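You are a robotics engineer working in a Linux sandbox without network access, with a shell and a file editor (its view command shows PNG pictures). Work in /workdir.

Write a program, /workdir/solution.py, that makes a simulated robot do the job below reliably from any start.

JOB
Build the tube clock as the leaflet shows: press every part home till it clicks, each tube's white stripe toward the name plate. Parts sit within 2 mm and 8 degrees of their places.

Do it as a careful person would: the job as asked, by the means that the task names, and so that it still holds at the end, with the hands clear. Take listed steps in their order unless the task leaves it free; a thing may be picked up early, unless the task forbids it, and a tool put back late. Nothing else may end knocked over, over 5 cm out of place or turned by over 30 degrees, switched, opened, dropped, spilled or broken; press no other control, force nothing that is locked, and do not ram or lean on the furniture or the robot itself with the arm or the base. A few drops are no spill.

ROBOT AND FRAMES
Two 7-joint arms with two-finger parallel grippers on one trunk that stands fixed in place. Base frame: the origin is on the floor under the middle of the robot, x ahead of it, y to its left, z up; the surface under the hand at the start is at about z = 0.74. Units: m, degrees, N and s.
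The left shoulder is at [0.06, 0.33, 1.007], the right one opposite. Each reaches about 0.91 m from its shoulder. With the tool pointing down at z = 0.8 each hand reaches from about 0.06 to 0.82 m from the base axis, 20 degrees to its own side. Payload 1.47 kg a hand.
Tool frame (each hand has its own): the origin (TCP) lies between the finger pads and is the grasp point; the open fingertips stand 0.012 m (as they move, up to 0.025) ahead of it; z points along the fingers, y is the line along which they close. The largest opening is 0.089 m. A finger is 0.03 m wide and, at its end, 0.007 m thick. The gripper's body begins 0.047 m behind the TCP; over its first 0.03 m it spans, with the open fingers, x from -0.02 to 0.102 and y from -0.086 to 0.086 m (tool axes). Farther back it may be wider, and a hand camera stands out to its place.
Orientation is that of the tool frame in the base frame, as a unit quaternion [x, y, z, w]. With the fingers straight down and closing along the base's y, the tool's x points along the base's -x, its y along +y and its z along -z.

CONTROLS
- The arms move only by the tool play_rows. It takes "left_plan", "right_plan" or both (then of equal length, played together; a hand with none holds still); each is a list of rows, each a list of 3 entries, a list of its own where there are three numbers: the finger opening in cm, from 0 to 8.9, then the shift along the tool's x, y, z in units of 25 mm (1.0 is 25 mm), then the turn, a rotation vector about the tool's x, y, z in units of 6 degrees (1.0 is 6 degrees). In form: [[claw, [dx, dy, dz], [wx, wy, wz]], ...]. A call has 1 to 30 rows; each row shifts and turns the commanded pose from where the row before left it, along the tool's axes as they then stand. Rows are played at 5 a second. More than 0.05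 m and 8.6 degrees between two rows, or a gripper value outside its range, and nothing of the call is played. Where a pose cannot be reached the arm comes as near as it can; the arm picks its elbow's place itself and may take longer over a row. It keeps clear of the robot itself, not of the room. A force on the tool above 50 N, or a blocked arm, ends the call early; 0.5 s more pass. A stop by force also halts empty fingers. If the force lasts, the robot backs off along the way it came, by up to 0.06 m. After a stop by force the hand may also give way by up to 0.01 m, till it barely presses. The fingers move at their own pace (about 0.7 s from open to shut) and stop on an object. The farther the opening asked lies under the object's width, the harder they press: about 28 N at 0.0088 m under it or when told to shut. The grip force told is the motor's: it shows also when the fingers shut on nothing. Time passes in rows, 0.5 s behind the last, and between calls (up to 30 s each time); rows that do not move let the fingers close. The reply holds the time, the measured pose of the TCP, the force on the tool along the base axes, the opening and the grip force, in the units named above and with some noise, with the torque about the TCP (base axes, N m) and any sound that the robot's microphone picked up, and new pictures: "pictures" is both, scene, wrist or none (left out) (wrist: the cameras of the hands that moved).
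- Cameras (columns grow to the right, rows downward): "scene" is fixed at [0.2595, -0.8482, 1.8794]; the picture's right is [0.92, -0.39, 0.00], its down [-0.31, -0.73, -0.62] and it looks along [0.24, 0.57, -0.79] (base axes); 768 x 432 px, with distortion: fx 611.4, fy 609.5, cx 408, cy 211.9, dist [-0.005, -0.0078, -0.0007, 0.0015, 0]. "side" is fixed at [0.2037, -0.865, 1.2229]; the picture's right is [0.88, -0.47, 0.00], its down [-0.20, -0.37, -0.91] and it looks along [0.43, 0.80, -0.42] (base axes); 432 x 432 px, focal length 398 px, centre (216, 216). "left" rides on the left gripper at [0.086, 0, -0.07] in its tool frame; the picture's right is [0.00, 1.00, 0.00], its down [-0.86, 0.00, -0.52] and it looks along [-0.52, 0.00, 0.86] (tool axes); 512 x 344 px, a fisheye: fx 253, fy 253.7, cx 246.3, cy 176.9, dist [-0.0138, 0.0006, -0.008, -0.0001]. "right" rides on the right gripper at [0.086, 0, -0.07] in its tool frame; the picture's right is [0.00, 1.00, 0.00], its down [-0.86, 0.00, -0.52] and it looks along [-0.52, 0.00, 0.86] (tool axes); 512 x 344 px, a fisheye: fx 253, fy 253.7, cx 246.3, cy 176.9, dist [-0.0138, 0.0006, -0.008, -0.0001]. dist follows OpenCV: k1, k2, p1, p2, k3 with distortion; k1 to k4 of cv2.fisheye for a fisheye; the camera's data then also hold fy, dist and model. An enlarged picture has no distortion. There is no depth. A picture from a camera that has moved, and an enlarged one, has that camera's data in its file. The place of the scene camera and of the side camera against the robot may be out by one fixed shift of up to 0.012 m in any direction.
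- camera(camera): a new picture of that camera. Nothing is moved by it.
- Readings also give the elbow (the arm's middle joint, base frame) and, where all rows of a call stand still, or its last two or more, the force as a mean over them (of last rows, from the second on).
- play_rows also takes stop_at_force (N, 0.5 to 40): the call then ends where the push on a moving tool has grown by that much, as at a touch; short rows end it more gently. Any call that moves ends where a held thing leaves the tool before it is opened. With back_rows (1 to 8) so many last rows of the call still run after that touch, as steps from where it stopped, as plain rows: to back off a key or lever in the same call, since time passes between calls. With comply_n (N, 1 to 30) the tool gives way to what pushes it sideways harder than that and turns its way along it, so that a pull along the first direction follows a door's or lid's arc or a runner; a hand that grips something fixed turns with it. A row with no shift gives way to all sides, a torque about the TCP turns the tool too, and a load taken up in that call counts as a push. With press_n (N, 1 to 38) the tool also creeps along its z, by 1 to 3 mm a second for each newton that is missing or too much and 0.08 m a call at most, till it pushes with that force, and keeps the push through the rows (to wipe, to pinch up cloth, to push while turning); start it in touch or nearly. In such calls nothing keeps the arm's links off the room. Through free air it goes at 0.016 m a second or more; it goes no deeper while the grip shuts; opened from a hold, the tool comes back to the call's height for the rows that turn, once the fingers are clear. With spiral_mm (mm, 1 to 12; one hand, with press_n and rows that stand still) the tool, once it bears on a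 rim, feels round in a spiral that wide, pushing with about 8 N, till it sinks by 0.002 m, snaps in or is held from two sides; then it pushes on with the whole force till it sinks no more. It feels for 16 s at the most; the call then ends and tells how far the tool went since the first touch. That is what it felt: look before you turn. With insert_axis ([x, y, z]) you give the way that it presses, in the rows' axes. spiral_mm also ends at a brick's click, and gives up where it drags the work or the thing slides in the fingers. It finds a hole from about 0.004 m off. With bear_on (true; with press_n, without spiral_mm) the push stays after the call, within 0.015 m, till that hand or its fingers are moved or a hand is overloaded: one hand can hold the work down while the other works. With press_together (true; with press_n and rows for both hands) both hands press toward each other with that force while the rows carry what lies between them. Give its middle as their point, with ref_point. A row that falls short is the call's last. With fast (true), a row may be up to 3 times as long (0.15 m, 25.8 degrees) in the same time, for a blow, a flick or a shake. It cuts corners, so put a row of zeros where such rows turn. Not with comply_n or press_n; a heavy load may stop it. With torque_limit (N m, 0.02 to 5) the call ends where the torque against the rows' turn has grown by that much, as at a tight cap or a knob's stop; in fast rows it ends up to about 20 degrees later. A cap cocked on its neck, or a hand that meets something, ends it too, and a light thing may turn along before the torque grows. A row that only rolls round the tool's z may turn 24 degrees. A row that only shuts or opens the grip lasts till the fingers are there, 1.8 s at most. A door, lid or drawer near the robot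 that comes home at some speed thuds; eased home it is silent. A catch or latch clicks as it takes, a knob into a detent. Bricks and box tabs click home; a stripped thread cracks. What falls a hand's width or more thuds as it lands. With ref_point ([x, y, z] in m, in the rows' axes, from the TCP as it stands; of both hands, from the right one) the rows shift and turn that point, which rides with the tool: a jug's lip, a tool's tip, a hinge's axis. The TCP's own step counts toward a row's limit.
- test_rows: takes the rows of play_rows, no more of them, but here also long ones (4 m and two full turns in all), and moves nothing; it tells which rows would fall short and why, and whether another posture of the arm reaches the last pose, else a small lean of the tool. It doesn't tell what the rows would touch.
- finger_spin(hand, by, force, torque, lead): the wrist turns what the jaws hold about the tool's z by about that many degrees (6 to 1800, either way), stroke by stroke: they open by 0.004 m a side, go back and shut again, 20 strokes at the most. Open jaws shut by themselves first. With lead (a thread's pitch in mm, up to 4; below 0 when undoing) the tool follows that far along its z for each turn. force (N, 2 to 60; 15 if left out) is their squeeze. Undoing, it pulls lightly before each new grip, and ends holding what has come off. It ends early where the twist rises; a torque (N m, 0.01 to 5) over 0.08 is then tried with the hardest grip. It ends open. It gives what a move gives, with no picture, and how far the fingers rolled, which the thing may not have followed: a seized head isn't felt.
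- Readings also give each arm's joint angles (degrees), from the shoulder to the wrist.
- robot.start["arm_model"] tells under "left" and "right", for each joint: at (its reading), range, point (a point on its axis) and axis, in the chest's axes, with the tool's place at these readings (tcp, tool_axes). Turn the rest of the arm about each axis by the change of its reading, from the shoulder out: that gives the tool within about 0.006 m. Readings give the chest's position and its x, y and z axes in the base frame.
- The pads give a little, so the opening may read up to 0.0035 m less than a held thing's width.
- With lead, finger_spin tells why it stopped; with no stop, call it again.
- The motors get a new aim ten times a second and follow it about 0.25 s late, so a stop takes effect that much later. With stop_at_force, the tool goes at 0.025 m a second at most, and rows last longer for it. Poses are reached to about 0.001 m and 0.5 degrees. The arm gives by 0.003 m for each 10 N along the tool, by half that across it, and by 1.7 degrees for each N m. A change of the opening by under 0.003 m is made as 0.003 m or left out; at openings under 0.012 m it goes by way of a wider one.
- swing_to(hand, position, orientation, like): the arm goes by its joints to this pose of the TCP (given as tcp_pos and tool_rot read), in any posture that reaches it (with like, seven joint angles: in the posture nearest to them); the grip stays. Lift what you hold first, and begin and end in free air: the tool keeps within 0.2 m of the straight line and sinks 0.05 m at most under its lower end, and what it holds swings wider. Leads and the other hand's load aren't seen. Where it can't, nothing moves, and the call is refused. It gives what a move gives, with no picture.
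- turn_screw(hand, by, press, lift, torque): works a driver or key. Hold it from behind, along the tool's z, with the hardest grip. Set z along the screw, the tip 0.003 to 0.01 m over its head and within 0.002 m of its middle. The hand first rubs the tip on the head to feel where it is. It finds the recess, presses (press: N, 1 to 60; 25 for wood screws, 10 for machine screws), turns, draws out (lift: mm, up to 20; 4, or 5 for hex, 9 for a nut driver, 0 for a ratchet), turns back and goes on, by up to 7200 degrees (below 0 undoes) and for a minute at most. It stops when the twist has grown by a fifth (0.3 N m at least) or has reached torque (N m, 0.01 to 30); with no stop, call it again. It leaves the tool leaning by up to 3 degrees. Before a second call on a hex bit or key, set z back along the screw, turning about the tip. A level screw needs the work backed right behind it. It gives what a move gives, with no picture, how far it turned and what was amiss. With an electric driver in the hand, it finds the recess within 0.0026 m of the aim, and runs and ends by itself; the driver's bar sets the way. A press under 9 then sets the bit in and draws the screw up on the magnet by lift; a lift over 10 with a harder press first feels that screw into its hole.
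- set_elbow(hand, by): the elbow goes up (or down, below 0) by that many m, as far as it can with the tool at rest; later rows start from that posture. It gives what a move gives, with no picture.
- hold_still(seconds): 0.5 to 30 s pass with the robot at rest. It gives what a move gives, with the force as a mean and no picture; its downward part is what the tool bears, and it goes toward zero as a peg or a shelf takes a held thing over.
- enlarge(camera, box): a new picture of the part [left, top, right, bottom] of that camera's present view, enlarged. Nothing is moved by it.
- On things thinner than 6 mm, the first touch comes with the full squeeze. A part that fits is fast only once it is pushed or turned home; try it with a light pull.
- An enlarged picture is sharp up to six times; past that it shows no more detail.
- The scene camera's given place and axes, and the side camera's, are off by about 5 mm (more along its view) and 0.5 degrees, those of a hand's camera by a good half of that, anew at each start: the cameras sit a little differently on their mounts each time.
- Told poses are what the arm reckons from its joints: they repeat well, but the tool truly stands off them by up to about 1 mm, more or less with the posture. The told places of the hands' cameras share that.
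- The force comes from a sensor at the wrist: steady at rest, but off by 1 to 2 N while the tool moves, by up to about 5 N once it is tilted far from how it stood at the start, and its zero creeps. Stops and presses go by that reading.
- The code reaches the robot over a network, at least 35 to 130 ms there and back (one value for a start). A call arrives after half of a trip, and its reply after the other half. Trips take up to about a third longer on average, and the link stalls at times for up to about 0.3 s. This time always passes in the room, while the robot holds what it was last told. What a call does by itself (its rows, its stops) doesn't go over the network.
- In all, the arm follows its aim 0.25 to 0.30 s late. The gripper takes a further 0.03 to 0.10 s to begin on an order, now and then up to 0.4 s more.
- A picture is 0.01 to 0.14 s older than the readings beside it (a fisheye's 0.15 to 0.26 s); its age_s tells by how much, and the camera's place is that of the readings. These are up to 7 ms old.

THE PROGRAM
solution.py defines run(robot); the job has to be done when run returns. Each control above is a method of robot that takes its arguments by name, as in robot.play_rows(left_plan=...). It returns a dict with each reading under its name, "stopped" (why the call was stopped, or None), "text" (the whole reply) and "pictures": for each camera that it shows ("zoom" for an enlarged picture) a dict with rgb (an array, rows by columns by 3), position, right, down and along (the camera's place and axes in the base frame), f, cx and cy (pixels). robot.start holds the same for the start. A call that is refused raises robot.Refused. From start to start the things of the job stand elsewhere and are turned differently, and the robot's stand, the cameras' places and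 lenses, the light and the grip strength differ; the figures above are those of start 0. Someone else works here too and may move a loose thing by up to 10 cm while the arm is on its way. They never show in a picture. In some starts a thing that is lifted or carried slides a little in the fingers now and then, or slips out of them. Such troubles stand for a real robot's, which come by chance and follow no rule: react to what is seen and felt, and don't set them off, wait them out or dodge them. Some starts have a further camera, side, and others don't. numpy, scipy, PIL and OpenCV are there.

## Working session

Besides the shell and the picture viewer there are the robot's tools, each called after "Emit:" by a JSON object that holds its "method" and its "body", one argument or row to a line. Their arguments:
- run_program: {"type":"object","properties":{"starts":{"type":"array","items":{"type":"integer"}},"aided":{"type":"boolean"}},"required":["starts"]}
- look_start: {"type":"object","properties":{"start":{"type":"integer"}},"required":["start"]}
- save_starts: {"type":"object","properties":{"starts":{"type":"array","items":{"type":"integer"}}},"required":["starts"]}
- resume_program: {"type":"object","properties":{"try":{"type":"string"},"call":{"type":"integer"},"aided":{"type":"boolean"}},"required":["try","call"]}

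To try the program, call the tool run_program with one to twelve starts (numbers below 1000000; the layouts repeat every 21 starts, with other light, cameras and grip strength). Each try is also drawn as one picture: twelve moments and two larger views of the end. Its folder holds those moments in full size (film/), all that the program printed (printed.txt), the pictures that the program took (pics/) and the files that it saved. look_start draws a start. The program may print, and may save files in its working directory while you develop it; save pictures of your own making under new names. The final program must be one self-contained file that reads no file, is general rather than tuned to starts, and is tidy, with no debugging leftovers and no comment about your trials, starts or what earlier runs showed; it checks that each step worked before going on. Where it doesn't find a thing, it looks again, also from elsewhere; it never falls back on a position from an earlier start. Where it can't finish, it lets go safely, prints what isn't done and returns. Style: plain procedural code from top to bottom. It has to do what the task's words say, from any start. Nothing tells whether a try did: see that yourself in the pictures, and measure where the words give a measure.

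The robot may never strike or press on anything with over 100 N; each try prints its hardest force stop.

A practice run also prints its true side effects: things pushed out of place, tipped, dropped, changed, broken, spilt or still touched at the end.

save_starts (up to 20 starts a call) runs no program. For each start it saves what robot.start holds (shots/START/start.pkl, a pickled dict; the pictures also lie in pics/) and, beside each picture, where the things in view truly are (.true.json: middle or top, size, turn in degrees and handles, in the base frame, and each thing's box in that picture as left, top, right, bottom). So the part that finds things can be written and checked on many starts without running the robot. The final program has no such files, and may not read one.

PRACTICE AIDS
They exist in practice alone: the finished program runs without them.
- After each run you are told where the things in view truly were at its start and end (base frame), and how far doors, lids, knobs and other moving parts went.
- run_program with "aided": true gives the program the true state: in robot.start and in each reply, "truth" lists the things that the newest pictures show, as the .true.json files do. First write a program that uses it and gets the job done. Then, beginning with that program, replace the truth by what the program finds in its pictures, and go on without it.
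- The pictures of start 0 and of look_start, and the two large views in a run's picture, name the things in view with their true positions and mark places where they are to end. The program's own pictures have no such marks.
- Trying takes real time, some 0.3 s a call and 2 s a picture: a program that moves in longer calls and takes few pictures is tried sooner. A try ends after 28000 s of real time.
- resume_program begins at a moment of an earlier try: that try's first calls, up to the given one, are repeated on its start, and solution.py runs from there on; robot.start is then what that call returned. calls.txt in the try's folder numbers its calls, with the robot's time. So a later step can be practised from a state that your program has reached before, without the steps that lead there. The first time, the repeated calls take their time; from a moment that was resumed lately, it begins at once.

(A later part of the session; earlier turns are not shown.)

```bash
cd /workdir; cat src/d_find.py src/e_motion.py
```

```text
# ---------------------------------------------------------------- finding things

# Red over green, blue over green and brightness, as logarithms against the table: middle and spread.
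COLOURS = {
    "table": ((0, 0, 0), (0.035, 0.03, 0.25)), "wood": ((0.5, -0.58, 0.2), (0.05, 0.07, 0.2)),
    "black": ((0.16, -0.1, -0.95), (0.12, 0.1, 0.33)), "brown": ((0.42, -0.26, -0.48), (0.1, 0.09, 0.22)),
    "red": ((1, -0.22, -0.7), (0.33, 0.08, 0.4)), "blue": ((-0.08, 0.27, -0.55), (0.18, 0.13, 0.25)),
    "yellow": ((0.42, -0.95, 0), (0.08, 0.38, 0.3)), "green": ((-0.3, -0.55, -0.42), (0.27, 0.16, 0.22)),
    "brass": ((0.46, -0.9, 0.1), (0.05, 0.14, 0.35)), "shade": ((0.25, -0.45, -0.45), (0.14, 0.2, 0.25)),
    "orange": ((0.8, -0.6, -0.4), (0.15, 0.22, 0.28)), "navy": ((0.13, 0.03, -0.86), (0.1, 0.18, 0.3)),
    "silver": ((0.27, -0.22, 0.45), (0.05, 0.05, 0.4)), "white": ((0.28, -0.24, 0.25), (0.05, 0.05, 0.5)),
    "beige": ((0.28, -0.25, 0.1), (0.05, 0.05, 0.22)), "smoke": ((0.23, -0.14, -0.17), (0.04, 0.04, 0.15)),
    "glass": ((0.14, -0.09, -0.21), (0.09, 0.08, 0.3)),
}
LAYER = {colour: number for number, colour in enumerate(COLOURS)}

# The colours that give a thing away, each with the height (mm) at which it shows on an upright thing.
KEYS = {"timer": {"red": 8}, "logic": {"blue": 8, "silver": 15}, "buzzer": {"yellow": 8, "black": 16},
        "power": {"green": 8, "yellow": 17}, "hood": {"smoke": 26}, "knob": {"brass": 14},
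        "lamp": {"orange": 34}, "tube": {"black": 12, "beige": 50}, "plinth": {"black": 24}}
ROUND = ("knob", "lamp", "tube")
# The angles by which a thing may have tipped over, each with how far (mm) it is then off the table.
TIPS = {"lamp": [(90, 0), (45, 7)], "tube": [(88, 0)]}

CELL = 2 * MM
GRID = np.stack(np.meshgrid(np.arange(0.25, 1.05, CELL), np.arange(-0.75, 0.8, CELL), [TABLE_Z], indexing="ij"), -1)[:, :, 0]


def cell_of(points):
    """Row and column of points in the maps of the table."""
    cells = np.round((np.asarray(points)[..., :2] - GRID[0, 0, :2]) / CELL).astype(int)
    return tuple(np.moveaxis(cells.clip(0, np.array(GRID.shape[:2]) - 1), -1, 0))


def weigh_colours(picture, thinning=1):
    """The picture, with every so many pixels kept, and how strongly each speaks for each colour."""
    picture = dict(picture, **{key: picture[key] / thinning for key in ("f", "fy", "cx", "cy") if key in picture})
    picture["free"] = picture["free"][::thinning, ::thinning]
    picture["layers"] = red, _, blue = [layer[::thinning, ::thinning] for layer in picture["layers"]]
    table = blue >= min(1.25, np.quantile(blue / (red + 2), 0.9)) * (red + 2)
    logs = [np.log(layer / (np.median(layer[table]) + 1) + 0.1) for layer in picture["layers"]]
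    features = logs[0] - logs[1], logs[2] - logs[1], logs[1]
    density = np.stack([(1 + sum(((feature - m) / s) ** 2 for feature, m, s in zip(features, middle, spread)) / 6) ** -4
                        / float(np.prod(spread)) for middle, spread in COLOURS.values()])
    others = density[1:].mean(0) + 2
    evidence = np.log(density / (0.5 * density[0] + others)).clip(-1.5, 1.5)
    evidence[0] = np.log(density[0] / others).clip(-2, 0.7)
    ground = np.maximum(evidence[0], evidence[LAYER["wood"]].clip(-2, 0.4))
    return dict(picture, evidence=np.r_[evidence, [ground]] * picture["free"])


def table_map(pictures, colour, height):
    """How strongly the pictures speak for a colour at a height (mm) over each cell of the table."""
    total, weight = -0.3, 0.3
    for picture in pictures:
        if height not in picture.setdefault("cells", {}):
            picture["cells"][height] = project(picture, GRID + height * MM * Z).astype(np.float32)
        evidence, free = (cv2.remap(layer, picture["cells"][height], None, cv2.INTER_LINEAR)
                          for layer in (picture["evidence"][LAYER[colour]], picture["free"].astype(np.float32)))
        nearness = (0.4 / np.linalg.norm(GRID - picture["pose"][:3, 3], axis=-1)) ** 2
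        total, weight = total + nearness * evidence, weight + nearness * free
    return total / weight


def corners_of(solids, pose):
    return place(pose, np.concatenate([corners for _, corners, _ in solids]))


def middle_of(solids, pose):
    corners = corners_of(solids, np.eye(4))
    return place(pose, (corners.min(0) + corners.max(0)) / 2)


def resting(solids, turn, spot):
    """The pose of a thing that is turned so and rests on the table with its middle over the spot."""
    x, y, _ = spot - middle_of(solids, turn)
    return shift(x, y, TABLE_Z - corners_of(solids, turn)[:, 2].min()) @ turn


def agreement(pictures, solids, pose, shifts):
    """For each shift of the pose, how well the thing's colours and the bare table or wood round it match the pictures."""
    middle, total, weight = middle_of(solids, pose), 0, 1e-9
    layers = np.array([-1] + [LAYER[colour] for colour, _, _ in solids])
    for picture in pictures:
        scale = picture["f"] / np.linalg.norm(middle - picture["pose"][:3, 3])
        rim = int(3 * MM * scale + 1.5)
        pixels = project(picture, corners_of(solids, pose))
        corner, size = pixels.min(0).astype(int) - rim, np.ptp(pixels, axis=0).astype(int) + 2 * rim + 2
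        labels = draw_solids(dict(picture, cx=picture["cx"] - corner[0], cy=picture["cy"] - corner[1]),
                             solids, pose, size[::-1])
        rows, columns = np.nonzero(cv2.dilate(labels, np.ones((2 * rim + 1,) * 2, np.uint8)))
        chosen = np.linspace(0, len(rows) - 1, min(len(rows), 250 + 50 * len(solids))).astype(int)
        rows, columns = rows[chosen], columns[chosen]
        moves = np.round(project(picture, middle + shifts) - project(picture, middle)).astype(int) + corner
        at = tuple((moves[:, k, None] + index).clip(0, limit - 1)
                   for k, index, limit in zip((1, 0), (rows, columns), picture["free"].shape))
        labels = labels[rows, columns]
        share = np.where(labels > 0, 1 / max(1, np.sum(labels > 0)), 0.5 / max(1, np.sum(labels == 0)))
        seen = picture["free"][at] @ (share * (labels > 0))
        total = total + scale * (seen * (picture["evidence"][(layers[labels],) + at] @ share) - 0.1 * (1 - seen))
        weight = weight + scale * (0.9 * seen + 0.1)
    return total / weight


def rank(pictures, solids, poses, radius):
    """Each pose shifted, within a radius, to where it matches the pictures best; with its score, the best first."""
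    steps = np.linspace(-radius, radius, 2 * int(min(radius / (1.5 * MM), 6)) + 1)
    shifts = np.stack(np.meshgrid(steps, steps, [0]), -1).reshape(-1, 3)
    found = []
    for pose in poses:
        scores = agreement(pictures, solids, pose, shifts) - (0.15 if tilt_of(pose) > 5 else 0)
        found.append((scores.max(), shift(*shifts[scores.argmax()]) @ pose))
    return sorted(found, key=lambda entry: -entry[0])


def match(pictures, solids, poses, radius):
    """The best score and pose of a thing that is within a radius, and a few degrees of yaw, of one of the poses."""
    score, pose = rank(pictures, solids, poses, radius)[0]
    for yaw_step in 4, 1.5:
        radius = max(radius / 3, 1.6 * MM)
        poses = [turned_about(middle_of(solids, pose), k * yaw_step) @ pose for k in (0, -1, 1, -2, 2)]
        score, pose = rank(pictures, solids, poses, radius)[0]
    return score, pose


def ways_to_rest(kind, spot):
    """The poses in which a thing may be found at a spot: upright, or fallen over."""
    return [shift(z=height * MM) @ resting(SHAPES[kind], spin(Z, yaw) @ spin(Y if kind in ROUND else X, tip), spot)
            for tip, height in [(0, 0)] + TIPS.get(kind, [])
            for yaw in ([0] if kind in ROUND and tip % 180 == 0 else range(0, 360, 15))]


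def candidates(pictures, kind, allowed, count):
    """The places at which a kind's colours show best, with bare table round them."""
    sizes = np.ptp(corners_of(SHAPES[kind], np.eye(4)), axis=0)
    upright, fallen = (np.mean([table_map(pictures, colour, min(height, most)) for colour, height in KEYS[kind].items()], 0)
                       for most in (100, 8))
    bare = 0.6 * table_map(pictures, "table", 8)
    blur = 0.25 * sizes[:2].min() / CELL
    strength = np.max([cv2.GaussianBlur(colours - bare, (0, 0), blur)
                       + cv2.GaussianBlur(1.7 * bare - colours, (0, 0), 5 * blur) for colours in (upright, fallen)], 0)
    strength[~allowed] = -np.inf
    spots = []
    for _ in range(count):
        spots.append(GRID[np.unravel_index(strength.argmax(), strength.shape)])
        strength[np.linalg.norm(GRID - spots[-1], axis=-1) < max(0.5 * sizes.max(), 0.025)] = -np.inf
    return spots


def best_views(pictures, spot):
    """The three nearest pictures that show a spot."""
    seeing = [picture for picture in pictures if sample(picture["free"], project(picture, spot[None]), 0)[0]]
    return sorted(seeing, key=lambda picture: np.linalg.norm(picture["pose"][:3, 3] - spot))[:3]


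def search(pictures, kind, solids, allowed, count):
    """The likeliest poses of things of a kind, each with its score, the best first."""
    radius = {"plinth": 0.06, "hood": 0.05}.get(kind, 0.015)
    found = [match(best_views(pictures, spot), solids, ways_to_rest(kind, spot), radius)
             for spot in candidates(pictures, kind, allowed, count) if best_views(pictures, spot)]
    return sorted(found, key=lambda entry: -entry[0])


def stripe_heading(picture, pose):
    """Which way a standing tube's white stripe faces, or None if the picture does not show it."""
    angles = heading(picture["pose"][:3, 3] - pose[:3, 3]) + np.arange(-84, 85)
    ring = 11 * MM * np.stack([np.cos(np.radians(angles)), np.sin(np.radians(angles)), 0 * angles], 1)
    pixels = project(picture, pose[:3, 3] + ring[:, None] + np.outer(np.arange(10, 14.1, 0.5) * MM, Z))
    light = np.median(np.log(sample(np.min(picture["layers"], 0), pixels) + 8), 1)
    sums = np.convolve(light, np.ones(8) / 8, "valid")
    contrast = np.minimum(sums[12:-20], sums[20:-12]) - np.maximum(sums[:-32], sums[32:])
    if contrast.max() < 0.5:
        return None
    near = np.abs(np.arange(len(light)) - contrast.argmax() - 19.5) < 16
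    return np.average(angles[near], weights=np.clip(2 * (light[near] - light[near].min()) / np.ptp(light[near]) - 0.7, 0, 0.6))
# ---------------------------------------------------------------- arms

ARMS = {}
HEARD = []
SIDE = {"left": 1, "right": -1}
SWING_Z = 0.95
SWING_RADIUS = 0.64
WRIST = -0.22 * Z


class Setback(Exception):
    """A step did not work and has to be tried afresh."""


def take_readings(reply):
    """Keep the newest readings of both arms, and any sound."""
    HEARD.append(str(reply.get("heard")))
    for hand, arm in ARMS.items():
        if hand + "_tcp_pos" in reply:
            arm["tool"] = shift(*reply[hand + "_tcp_pos"])
            arm["tool"][:3, :3] = Rotation.from_quat(reply[hand + "_tool_rot"]).as_matrix()
            arm["gap"] = reply[hand + "_finger_gap"]
            arm["joints"] = np.array(reply[hand + "_joint angles"])
    return reply


def learn_arms(start):
    for hand in HANDS:
        model, chest = start["arm_model"][hand], np.array(start["chest position"])
        rest = shift(*(chest + model["tcp"]))
        rest[:3, :3] = Rotation.from_matrix(np.array(model["tool_axes"]).T).as_matrix()
        axes = np.array(model["axis"])
        ARMS[hand] = {"at": np.array(model["at"]), "range": np.array(model["range"]), "rest": rest,
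                      "points": chest + model["point"], "axes": axes / np.linalg.norm(axes, axis=1)[:, None],
                      "opening": start[hand + "_finger_gap"], "lens": start["pictures"][hand], "fix": np.eye(4),
                      "load": None, "parked": False}
    take_readings(start)
    for arm in ARMS.values():
        arm["mount"] = inverse(arm["tool"]) @ camera_pose(arm["lens"])
        arm["aim"] = arm["tool"]


def arm_chain(hand, joints):
    """The tool's pose and each joint's point and axis at these joint angles."""
    arm, moved, points, axes = ARMS[hand], np.eye(4), [], []
    for point, axis, angle in zip(arm["points"], arm["axes"], joints - arm["at"]):
        points.append(place(moved, point))
        axes.append(moved[:3, :3] @ axis)
        link = spin(axis, angle)
        link[:3, 3] = point - link[:3, :3] @ point
        moved = moved @ link
    return moved @ arm["rest"], np.array(points), np.array(axes)


def joints_for(hand, tool):
    """Joint angles of the elbow-up posture for a tool pose, or None if it is out of easy reach."""
    arm = ARMS[hand]
    wrist = place(tool, -0.25 * Z) - arm["points"][0]
    joints = np.array([heading(wrist) * arm["axes"][0, 2], 20, 0, 90, 0, 70, 0])
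    now, _, axes = arm_chain(hand, joints)
    joints[6] = heading([now[:3, 0] @ tool[:3, 0], np.cross(now[:3, 0], tool[:3, 0]) @ axes[6]])
    low, high = arm["range"][:, 0] + 10, arm["range"][:, 1] - 10
    ease = np.array([1, 1, 0.35, 1, 0.6, 1, 1])
    for _ in range(25):
        now, points, axes = arm_chain(hand, joints)
        miss = np.r_[tool[:3, 3] - now[:3, 3], 0.25 * cv2.Rodrigues(tool[:3, :3] @ now[:3, :3].T)[0].ravel()]
        if np.linalg.norm(miss) < 0.3 * MM:
            return joints if np.all((low < joints) & (joints < high)) else None
        jacobian = np.vstack([np.cross(axes, now[:3, 3] - points).T, 0.25 * axes.T]) * ease
        change = np.degrees(jacobian.T @ np.linalg.solve(jacobian @ jacobian.T + 2e-4 * np.eye(6), miss)) * ease
        joints = joints + change * min(1, 25 / np.abs(change).max())
    return None


def tool_down(yaw, lean=0.0):
    """The tool pointing down with its camera toward yaw, leaning so that the camera rises."""
    return spin(Z, yaw) @ spin(Y, -lean) @ spin(X, 180)


def raised(pose, height):
    return shift(z=height) @ pose


def drawn_in(hand, tool, point, radius):
    """A tool pose moved level toward the shoulder till a point of its frame is within a radius of it."""
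    outward = (place(tool, point) - ARMS[hand]["points"][0])[:2]
    return shift(*outward * min(0, radius / np.linalg.norm(outward) - 1)) @ tool


def overhead(hand, tool):
    """The pose over a tool pose from which the arm swings clear of everything."""
    return drawn_in(hand, raised(tool, max(0, SWING_Z - tool[2, 3])), np.zeros(3), SWING_RADIUS)


def check_load(hand):
    arm = ARMS[hand]
    if arm["load"] and arm["gap"] < arm["load"]["width"] - 3.5 * MM:
        raise Setback(f"the {arm['load']['kind']} slipped")


def play(robot, hand, poses, **options):
    """Lead the tool through poses, one a row. Unless the options ask for one, a stop is a setback."""
    arm, rows = ARMS[hand], []
    for pose in poses:
        step, arm["aim"] = inverse(arm["aim"]) @ pose, pose
        rows.append([arm["opening"] * 100, (step[:3, 3] / 0.025).tolist(), (turn_vector(step) / 6).tolist()])
    for first in range(0, len(rows), 30):
        reply = take_readings(robot.play_rows(**{hand + "_plan": rows[first:first + 30]}, **options))
        if reply["stopped"]:
            break
    short = np.linalg.norm(arm["aim"][:3, 3] - arm["tool"][:3, 3]) > 5 * MM
    if reply["stopped"] or short or "press_n" in options:
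        arm["aim"] = arm["tool"]
    check_load(hand)
    if not options and (reply["stopped"] or short):
        raise Setback(f"the {hand} arm was held up: {reply['stopped'] or 'it fell short'}")
    return reply


def stay(robot, hand, rows, **options):
    return play(robot, hand, [ARMS[hand]["aim"]] * rows, **options)


def move_straight(robot, hand, goal, pace=0.035, **options):
    """Move the tool along a line, by pace (m) a row."""
    start = ARMS[hand]["aim"]
    way, turn = goal[:3, 3] - start[:3, 3], turn_vector(inverse(start) @ goal)
    count = int(max(np.linalg.norm(way) / pace, np.linalg.norm(turn) / 8)) + 1
    return play(robot, hand, [shift(*way * k / count) @ start @ spin(turn, k / count) for k in range(1, count + 1)], **options)


def set_opening(robot, hand, opening):
    ARMS[hand]["opening"] = float(np.clip(opening, 0, 0.089))
    return stay(robot, hand, 2)


def swing_joints(robot, hand, goal):
    arm, joints = ARMS[hand], joints_for(hand, goal)
    if joints is None:
        raise Setback("a pose is out of reach")
    reply = take_readings(robot.swing_to(hand=hand, position=goal[:3, 3].tolist(), like=joints.tolist(),
                                         orientation=Rotation.from_matrix(goal[:3, :3]).as_quat().tolist()))
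    arm["aim"] = arm["tool"] if reply["stopped"] else goal
    check_load(hand)
    if reply["stopped"]:
        raise Setback(f"the {hand} arm was held up: {reply['stopped']}")


def swing(robot, hand, goal):
    """Take the tool to a pose in free air by way of the poses overhead, and of an easy one if there is no direct way."""
    arm, over = ARMS[hand], overhead(hand, goal)
    if not np.allclose(overhead(hand, arm["aim"]), arm["aim"], atol=2 * MM):
        move_straight(robot, hand, overhead(hand, arm["aim"]))
    try:
        swing_joints(robot, hand, over)
    except robot.Refused:
        between = shift(*(arm["aim"] + over)[:2, 3] / 2, SWING_Z + 0.05) @ tool_down(0)
        swing_joints(robot, hand, overhead(hand, between))
        swing_joints(robot, hand, over)
    if not np.allclose(over, goal):
        move_straight(robot, hand, goal)


def park(robot, hand):
    if not ARMS[hand]["parked"]:
        swing(robot, hand, shift(0.28, 0.5 * SIDE[hand], 1.03) @ tool_down(35 * SIDE[hand]))
        ARMS[hand]["parked"] = True


def travel(robot, hand, goal):
    """Swing one arm to a pose, with the other out of its way."""
    park(robot, HANDS[hand == "left"])
    ARMS[hand]["parked"] = False
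    swing(robot, hand, goal)


def prepare(hand, picture):
    """Add to a hand camera's picture its pose, its smoothed layers and where the hand hides nothing."""
    arm = ARMS[hand]
    mount = arm["tool"] @ arm["mount"]
    picture = remount(dict(picture, pose=camera_pose(dict(picture, position=mount[:3, 3])), mount=mount), arm["fix"])
    free = draw_solids(picture, hand_solids(arm["gap"])[:7], arm["tool"], picture["rgb"].shape[:2]) == 0
    if picture.get("model") == "fisheye":
        rows, columns = np.indices(free.shape)
        free &= np.hypot(columns - picture["cx"], rows - picture["cy"]) < picture["f"]
    picture["free"] = cv2.erode(free.astype(np.uint8), np.ones((15, 15), np.uint8), borderValue=0)
    picture["layers"] = cv2.split(cv2.GaussianBlur(picture["rgb"].astype(np.float32), (0, 0), 0.8))
    return picture


def wide_view(robot, hand):
    take_readings(robot.hold_still(seconds=0.5))
    return prepare(hand, robot.camera(camera=hand)["pictures"][hand])


def close_up(robot, hand, points, margin=0.012):
    """An enlarged picture around points of the base frame."""
    arm = ARMS[hand]
    take_readings(robot.hold_still(seconds=0.5))
    lens = dict(arm["lens"], pose=arm["tool"] @ arm["mount"])
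    pixels = project(lens, points)
    distance = np.linalg.norm(np.mean(points, 0) - lens["pose"][:3, 3])
    size = np.array(lens["rgb"].shape[1::-1])
    half = np.clip(np.ptp(pixels, axis=0).max() / 2 + margin * lens["f"] / distance, 43, 150)
    middle = np.clip((pixels.min(0) + pixels.max(0)) / 2, half, size - half)
    box = np.r_[middle - half, middle + half].astype(int).tolist()
    return prepare(hand, robot.enlarge(camera=hand, box=box)["pictures"]["zoom"])
```

```bash
cd /workdir; cat src/f_world.py src/g_plan.py
```

```text
# ---------------------------------------------------------------- what is where

WORLD = {"plinth": None, "measured": False, "seated": [], "setbacks": 0}
# Where the TCP goes to look over the table (ahead, to its own side), and how far the tool leans there.
VIEWS = ((0.4, 0.45, 45), (0.68, 0.42, 35), (0.66, 0.12, 35), (0.41, 0.08, 45))
WORK_AREA = (np.abs(GRID[..., 0] - 0.64) < 0.32) & (np.abs(GRID[..., 1]) < 0.7)
# Scores of a wide view above which a tall part is taken to stand there.
LIKELY = {"hood": 0.2, "lamp": -0.7, "tube": -0.1}


def untraced(solids, pose):
    return [(colour, place(pose, corners), False) for colour, corners, _ in solids]


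def assembly():
    """The plinth with the parts that sit on it, as one thing."""
    return SHAPES["plinth"] + [solid for kind, seat in WORLD["seated"] for solid in untraced(SHAPES[kind], seat)]


def widened(heights, margin):
    return cv2.dilate(heights, cv2.getStructuringElement(cv2.MORPH_ELLIPSE, (2 * round(margin / CELL) + 1,) * 2))


def footprint(solids, pose, margin):
    """A map of a thing's heights over the table, widened by a margin."""
    heights = np.zeros(GRID.shape[:2], np.float32)
    for _, corners, _ in sorted(untraced(solids, pose), key=lambda solid: solid[1][:, 2].max()):
        hull = cv2.convexHull(np.stack(cell_of(corners)[::-1], 1).astype(np.int32))
        cv2.fillConvexPoly(heights, hull, corners[:, 2].max() - TABLE_Z)
    return widened(heights, margin)


def map_heights(pictures):
    """How high things stand on the table: racks and small things by a rule of thumb, large ones as steep slopes."""
    bare = table_map(pictures, "table", 8)
    bare[footprint(SHAPES["plinth"], WORLD["plinth"], 0.014) > 0] = 1
    covered = (bare < -1.1).astype(np.uint8)
    large = cv2.morphologyEx(covered, cv2.MORPH_OPEN, np.ones((35, 35), np.uint8))
    wood = cv2.morphologyEx((table_map(pictures, "wood", 15) > 0).astype(np.uint8), cv2.MORPH_OPEN, np.ones((4, 4), np.uint8))
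    wood = cv2.morphologyEx(wood, cv2.MORPH_CLOSE, np.ones((9, 9), np.uint8))
    WORLD["fixed"] = np.maximum(0.015 * wood, 0.02 * large + 2.5 * CELL * cv2.distanceTransform(large, cv2.DIST_L2, 3))
    WORLD["loose"] = np.maximum(0.02 * covered * (1 - widened(wood, 0.006)), 0.0005 * (bare < -0.5))


def note_part(kind, pose):
    WORLD["loose"] = np.maximum(WORLD["loose"], footprint(SHAPES[kind], pose, 0.002))


def forget_part(kind, pose):
    """Take a part out of the map of obstacles, and its place out of the lists of finds."""
    under = footprint(SHAPES[kind], pose, 0.006)
    blobs = cv2.connectedComponents((WORLD["loose"] > 0).astype(np.uint8))[1]
    WORLD["loose"][np.isin(blobs, blobs[under > 0]) & (widened(under, 0.014) > 0)] = 0
    spot = middle_of(SHAPES[kind], pose)
    for other, finds in WORLD["finds"].items():
        finds[:] = [(score, find) for score, find in finds
                    if np.hypot(*(middle_of(SHAPES[other], find) - spot)[:2]) > (0.05 if other == "hood" else 0.015)]


def calibrate(robot, hand):
    """Measure the plinth from three sides, and from this how the hand's camera sits on its mount."""
    arm, plinth, pictures = ARMS[hand], WORLD["plinth"], []
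    outward = heading(plinth[:3, 3] - arm["points"][0])
    for side, along in (-120, 0.03), (0, -0.03), (120, 0):
        tool = shift(*place(plinth, [along, 0, 0.15 + along])) @ tool_down(outward + side)
        travel(robot, hand, shift(*overhead(hand, tool)[:2, 3] - tool[:2, 3]) @ tool)
        pictures.append(close_up(robot, hand, corners_of(SHAPES["plinth"], plinth), 0))
    seen = [match([weigh_colours(picture, 2)], assembly(), [plinth], 0.015)[1] for picture in pictures]
    plinth = shift(*np.mean(seen, 0)[:3, 3]) @ spin(Z, heading(np.mean(seen, 0)[:3, 0]))
    fix = shift(*np.mean([(plinth - pose)[:3, 3] @ picture["mount"][:3, :3] for pose, picture in zip(seen, pictures)], 0))
    rings = [(colour, corners, traced and len(corners) > 4) for colour, corners, traced in assembly()]
    for solids, reach in (rings, 4), (assembly(), 1):
        views = [remount(picture, fix) for picture in pictures]
        plinth, share, more = fit_pose(views, solids, plinth, [3, 3, 0, 0, 0, 2], reach, [2, 2, 3, 0.3, 0.3, 0.3])
        fix = fix @ more
    if share < 0.5:
        raise Setback("the plinth could not be measured")
    WORLD["plinth"], arm["fix"] = plinth, arm["fix"] @ fix


def survey(robot, kinds):
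    """Look over the table with both hands for the plinth, the parts still needed and what is in the way."""
    pictures = []
    for hand in HANDS:
        set_opening(robot, hand, 0.089)
        for ahead, aside, lean in VIEWS:
            travel(robot, hand, shift(ahead, aside * SIDE[hand], 1.03) @ tool_down(0, lean))
            pictures.append(weigh_colours(wide_view(robot, hand)))
    score, plinth = search(pictures, "plinth", assembly(), WORK_AREA, 2)[0]
    if score < -0.4:
        raise Setback("the plinth is not to be seen")
    known = WORLD["plinth"]
    if not WORLD["measured"] or apart(known, plinth) > 0.012 or abs(heading((inverse(known) @ plinth)[:2, 0])) > 5:
        WORLD.update(plinth=plinth, measured=False)
        for hand in HANDS[::-1]:
            calibrate(robot, hand)
        WORLD["measured"] = True
    map_heights(pictures)
    allowed = WORK_AREA & (footprint(SHAPES["plinth"], WORLD["plinth"], 0.004) == 0)
    WORLD["finds"] = {kind: search(pictures, kind, SHAPES[kind], allowed, kinds.count(kind) + 5) for kind in set(kinds)}
    for kind, least in LIKELY.items():
        for score, pose in WORLD["finds"].get(kind, [])[:kinds.count(kind)]:
            if score > least:
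                note_part(kind, pose)


# ---------------------------------------------------------------- planning grasps

IMPOSSIBLE = 1000
LIFT = 0.09
ALL_ROUND = range(0, 360, 15)
SYMMETRY = {"hood": (0, 180), "knob": ALL_ROUND, "lamp": ALL_ROUND}


def grip(start, end, width, directions, floor=-99, lean=-1, cost=0):
    """A way to hold a part (mm): the line that the pads touch, the width, where the camera may face, how low the
    fingertips may go, the lean up to which it can be pressed home like that, and how little the grip is liked."""
    return {"line": np.linspace(start, end, 12) * MM, "width": width * MM, "directions": directions,
            "floor": floor * MM, "lean": lean, "cost": cost, "margin": (5 if start[2] == end[2] else 2) * MM}


def module_grips(kind, x, y, width, top):
    return [grip((x, y, 7.6), (x, y, top), width, (0, 180), 8.5, 10),
            grip((-6, 0, 6.8), (6, 0, 6.8), 23, (0, 180), cost=5),
            grip((0, -6, 6.8), (0, 6, 6.8), MODULES[kind][1], (90, 270), cost=5)]


GRIPS = {
    "timer": module_grips("timer", -2, 1.8, 18, 13.6), "logic": module_grips("logic", -7, 1.6, 17, 15.6),
    "buzzer": module_grips("buzzer", 0, 2, 16, 16.5), "power": module_grips("power", -6, 1.5, 17, 18),
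    "hood": [grip((0, 0, 4), (0, 0, 26), 40, (0, 180), 4, 10)],
    "knob": [grip((0, 0, 0), (0, 0, 15), 22, ALL_ROUND, lean=20)],
    "lamp": [grip((0, 0, 9), (0, 0, 25), 11, ALL_ROUND, 9, 60), grip((0, 0, 7), (0, 0, 25), 11, ALL_ROUND, 1.5, 60, 5),
             grip((0, 0, 26), (0, 0, 39), 8, ALL_ROUND, 26, 60, 25)],
    # The glass has twelve facets, and sits best in the fingers when held across two of them.
    "tube": [grip((0, 0, 28), (0, 0, 54), 18.5, range(15, 360, 30), 28, 20)],
}


def lay_pads(way, turn, pose):
    """The tool's pose in the part's frame that covers a grip's line best at a given turn, and the length covered."""
    tip = tip_reach(way["width"])
    across, deep = np.meshgrid(np.linspace(-12, 12, 9) * MM, np.arange(-8, 25, 0.5) * MM)
    origins = way["line"].mean(0) - place(turn, np.stack([across.ravel(), 0 * deep.ravel(), tip - deep.ravel()], 1))
    corners = origins[:, None] + place(turn, [[x, 0, z] for x in (-0.015, 0.015) for z in (tip, tip - 0.03)])
    clear = (corners[..., 2].min(1) > way["floor"]) & (place(pose, corners)[..., 2].min(1) > TABLE_Z + 1.5 * MM)
    line = (way["line"] - origins[:, None]) @ turn[:3, :3]
    inside = np.minimum(0.015 - np.abs(line[..., 0]), 0.015 - np.abs(line[..., 2] - tip + 0.015))
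    cover = clear * np.clip(inside / way["margin"], 0, 1).mean(1) * np.linalg.norm(way["line"][-1] - way["line"][0])
    best = np.argmax(cover - 0.05 * np.abs(across.ravel()) - 0.001 * deep.ravel())
    return shift(*origins[best]) @ turn, cover[best]


def grasps(kind, pose, pressing):
    """The ways to take a part where it rests, each as cost, tool pose in the part's frame and width."""
    found = []
    for way in GRIPS[kind]:
        for direction in way["directions"]:
            if abs((pose @ spin(Z, direction))[2, 1]) > 0.2:
                continue
            for lean in range(-180, 180, 5):
                turn = tool_down(direction, lean)
                slant = 180 - tilt_of(pose @ turn)
                if slant < 58 and not (pressing and abs(lean) > way["lean"]):
                    grasp, cover = lay_pads(way, turn, pose)
                    if cover > 2 * MM:
                        cost = way["cost"] + 0.3 * slant + 0.4 * abs(lean) * pressing + 0.06 / cover
                        found.append((cost, grasp, way["width"]))
    return sorted(found, key=lambda entry: entry[0])


@cache
def hand_points(gap):
    """Points all over the gripper, the closer together the nearer to the fingertips."""
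    points = []
    for _, corners, _ in hand_solids(gap):
        low, high = corners.min(0), corners.max(0)
        step = 3 * MM if high[2] > -0.01 else 8 * MM
        grid = np.stack(np.meshgrid(*(np.linspace(a, b, int((b - a) / step) + 2) for a, b in zip(low, high))), -1)
        points.append(grid[((grid == low) | (grid == high)).any(-1)])
    return np.concatenate(points)


def obstacles():
    """Maps of the heights to keep above, with wider and wider margins, each with the cost of not doing so."""
    heights = np.max([WORLD["fixed"], WORLD["loose"], footprint(assembly(), WORLD["plinth"], 0)], 0).astype(np.float32)
    return [(cost, widened(heights, margin) + TABLE_Z) for cost, margin in ((IMPOSSIBLE, 0), (25, 0.002), (10, 0.006), (4, 0.016))]


def effort(hand, tool, gap, maps):
    """The cost of a tool pose, from the arm's stretch and the room round the hand."""
    stretch = np.linalg.norm(place(tool, WRIST) - ARMS[hand]["points"][0])
    if not 0.27 < stretch < 0.725:
        return IMPOSSIBLE
    points = place(tool, hand_points(gap))
    cells = cell_of(points)
    crowding = sum(cost for cost, heights in maps if (heights[cells] > points[:, 2]).any())
    return crowding + 20 * abs(stretch - 0.5) + 300 * max(0, stretch - 0.68, 0.35 - stretch)


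def outlook(hand, tool):
    """The pose from which the camera sees, past the fingers, the place that a tool pose works on."""
    back = tool @ shift(-0.04, 0, -LIFT)
    return drawn_in(hand, raised(back, max(0, tool[2, 3] + LIFT - back[2, 3])), WRIST, 0.69)


def can_visit(hand, tool, maps):
    return (effort(hand, tool, 0.05, maps[:2]) < IMPOSSIBLE
            and all(joints_for(hand, pose) is not None for pose in (tool, overhead(hand, tool))))


def can_work(hand, tool, maps):
    return can_visit(hand, outlook(hand, tool), maps) and all(joints_for(hand, raised(tool, up)) is not None for up in (0, LIFT))


def best_move(kind, pose, targets, pressing, maps):
    """The cheapest way to carry a part to one of the targets, which come with costs of their own, or None."""
    least, move = IMPOSSIBLE, None
    for cost, grasp, width in grasps(kind, pose, pressing) if targets else []:
        for hand in HANDS if cost < least else []:
            # After setbacks chance has a say, so that the same way is not tried over and over.
            taking = cost + effort(hand, pose @ grasp, width + 0.012, maps) + 6 * WORLD["setbacks"] * RANDOM.random()
            if taking >= least:
                continue
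            totals = np.array([taking + extra + effort(hand, target @ grasp, width + 0.006, maps) for extra, target in targets])
            if totals.min() >= least or not can_work(hand, pose @ grasp, maps):
                continue
            for k in totals.argsort()[:6]:
                if totals[k] < least and can_work(hand, targets[k][1] @ grasp, maps):
                    least = totals[k] - 1
                    move = {"hand": hand, "kind": kind, "grasp": grasp, "width": width, "target": targets[k][1],
                            "pressing": pressing}
    return move


def free_spots(pose, seat, maps):
    """Roomy places on the table for a part to wait at, handy for the arm nearest to its seat, each with its cost."""
    room = CELL * cv2.distanceTransform((maps[0][1] <= np.float32(TABLE_Z)).astype(np.uint8), cv2.DIST_L2, 3)
    shoulder = min((arm["points"][0] for arm in ARMS.values()), key=lambda point: np.linalg.norm(point - seat[:3, 3]))
    stretch = np.linalg.norm((GRID - shoulder)[..., :2], axis=-1)
    cost = (500 * np.maximum(0, 0.08 - room) + 400 * np.maximum(0, np.abs(stretch - 0.5) - 0.1)
            + 20 * np.linalg.norm(GRID - pose[:3, 3], axis=-1))
    cost[(room < 0.03) | (GRID[..., 0] < 0.4) | ~WORK_AREA] = IMPOSSIBLE
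    spots = []
    while len(spots) < 5 and cost.min() < IMPOSSIBLE:
        spots.append((cost.min(), GRID[np.unravel_index(cost.argmin(), cost.shape)]))
        cost[np.linalg.norm(GRID - spots[-1][1], axis=-1) < 0.12] = IMPOSSIBLE
    return spots


def plan_move(kind, pose, seat, ready):
    """The next move for a part: to its seat if it is ready and that can be done, else to a better place on the table."""
    maps = obstacles()
    seats = [(0, seat @ spin(Z, yaw)) for yaw in SYMMETRY.get(kind, (0,))] if ready else []
    spots, tilt = free_spots(pose, seat, maps), tilt_of(pose)

    def waiting(tip):
        return [(cost, resting(SHAPES[kind], spin(Z, yaw) @ tip, spot)) for cost, spot in spots for yaw in range(0, 360, 30)]

    lying = shift(*-pose[:3, 3]) @ pose
    for targets, pressing in (seats, True), (waiting(np.eye(4)), False):
        move = best_move(kind, pose, targets, pressing, maps)
        if not move and tilt > 70:
            onward = (entry for entry in waiting(lying) if best_move(kind, entry[1], targets, pressing, maps))
            move = best_move(kind, pose, list(islice(onward, 6)), False, maps)
        if move:
            return move
    raise Setback(f"there is no way to take the {kind}")
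```

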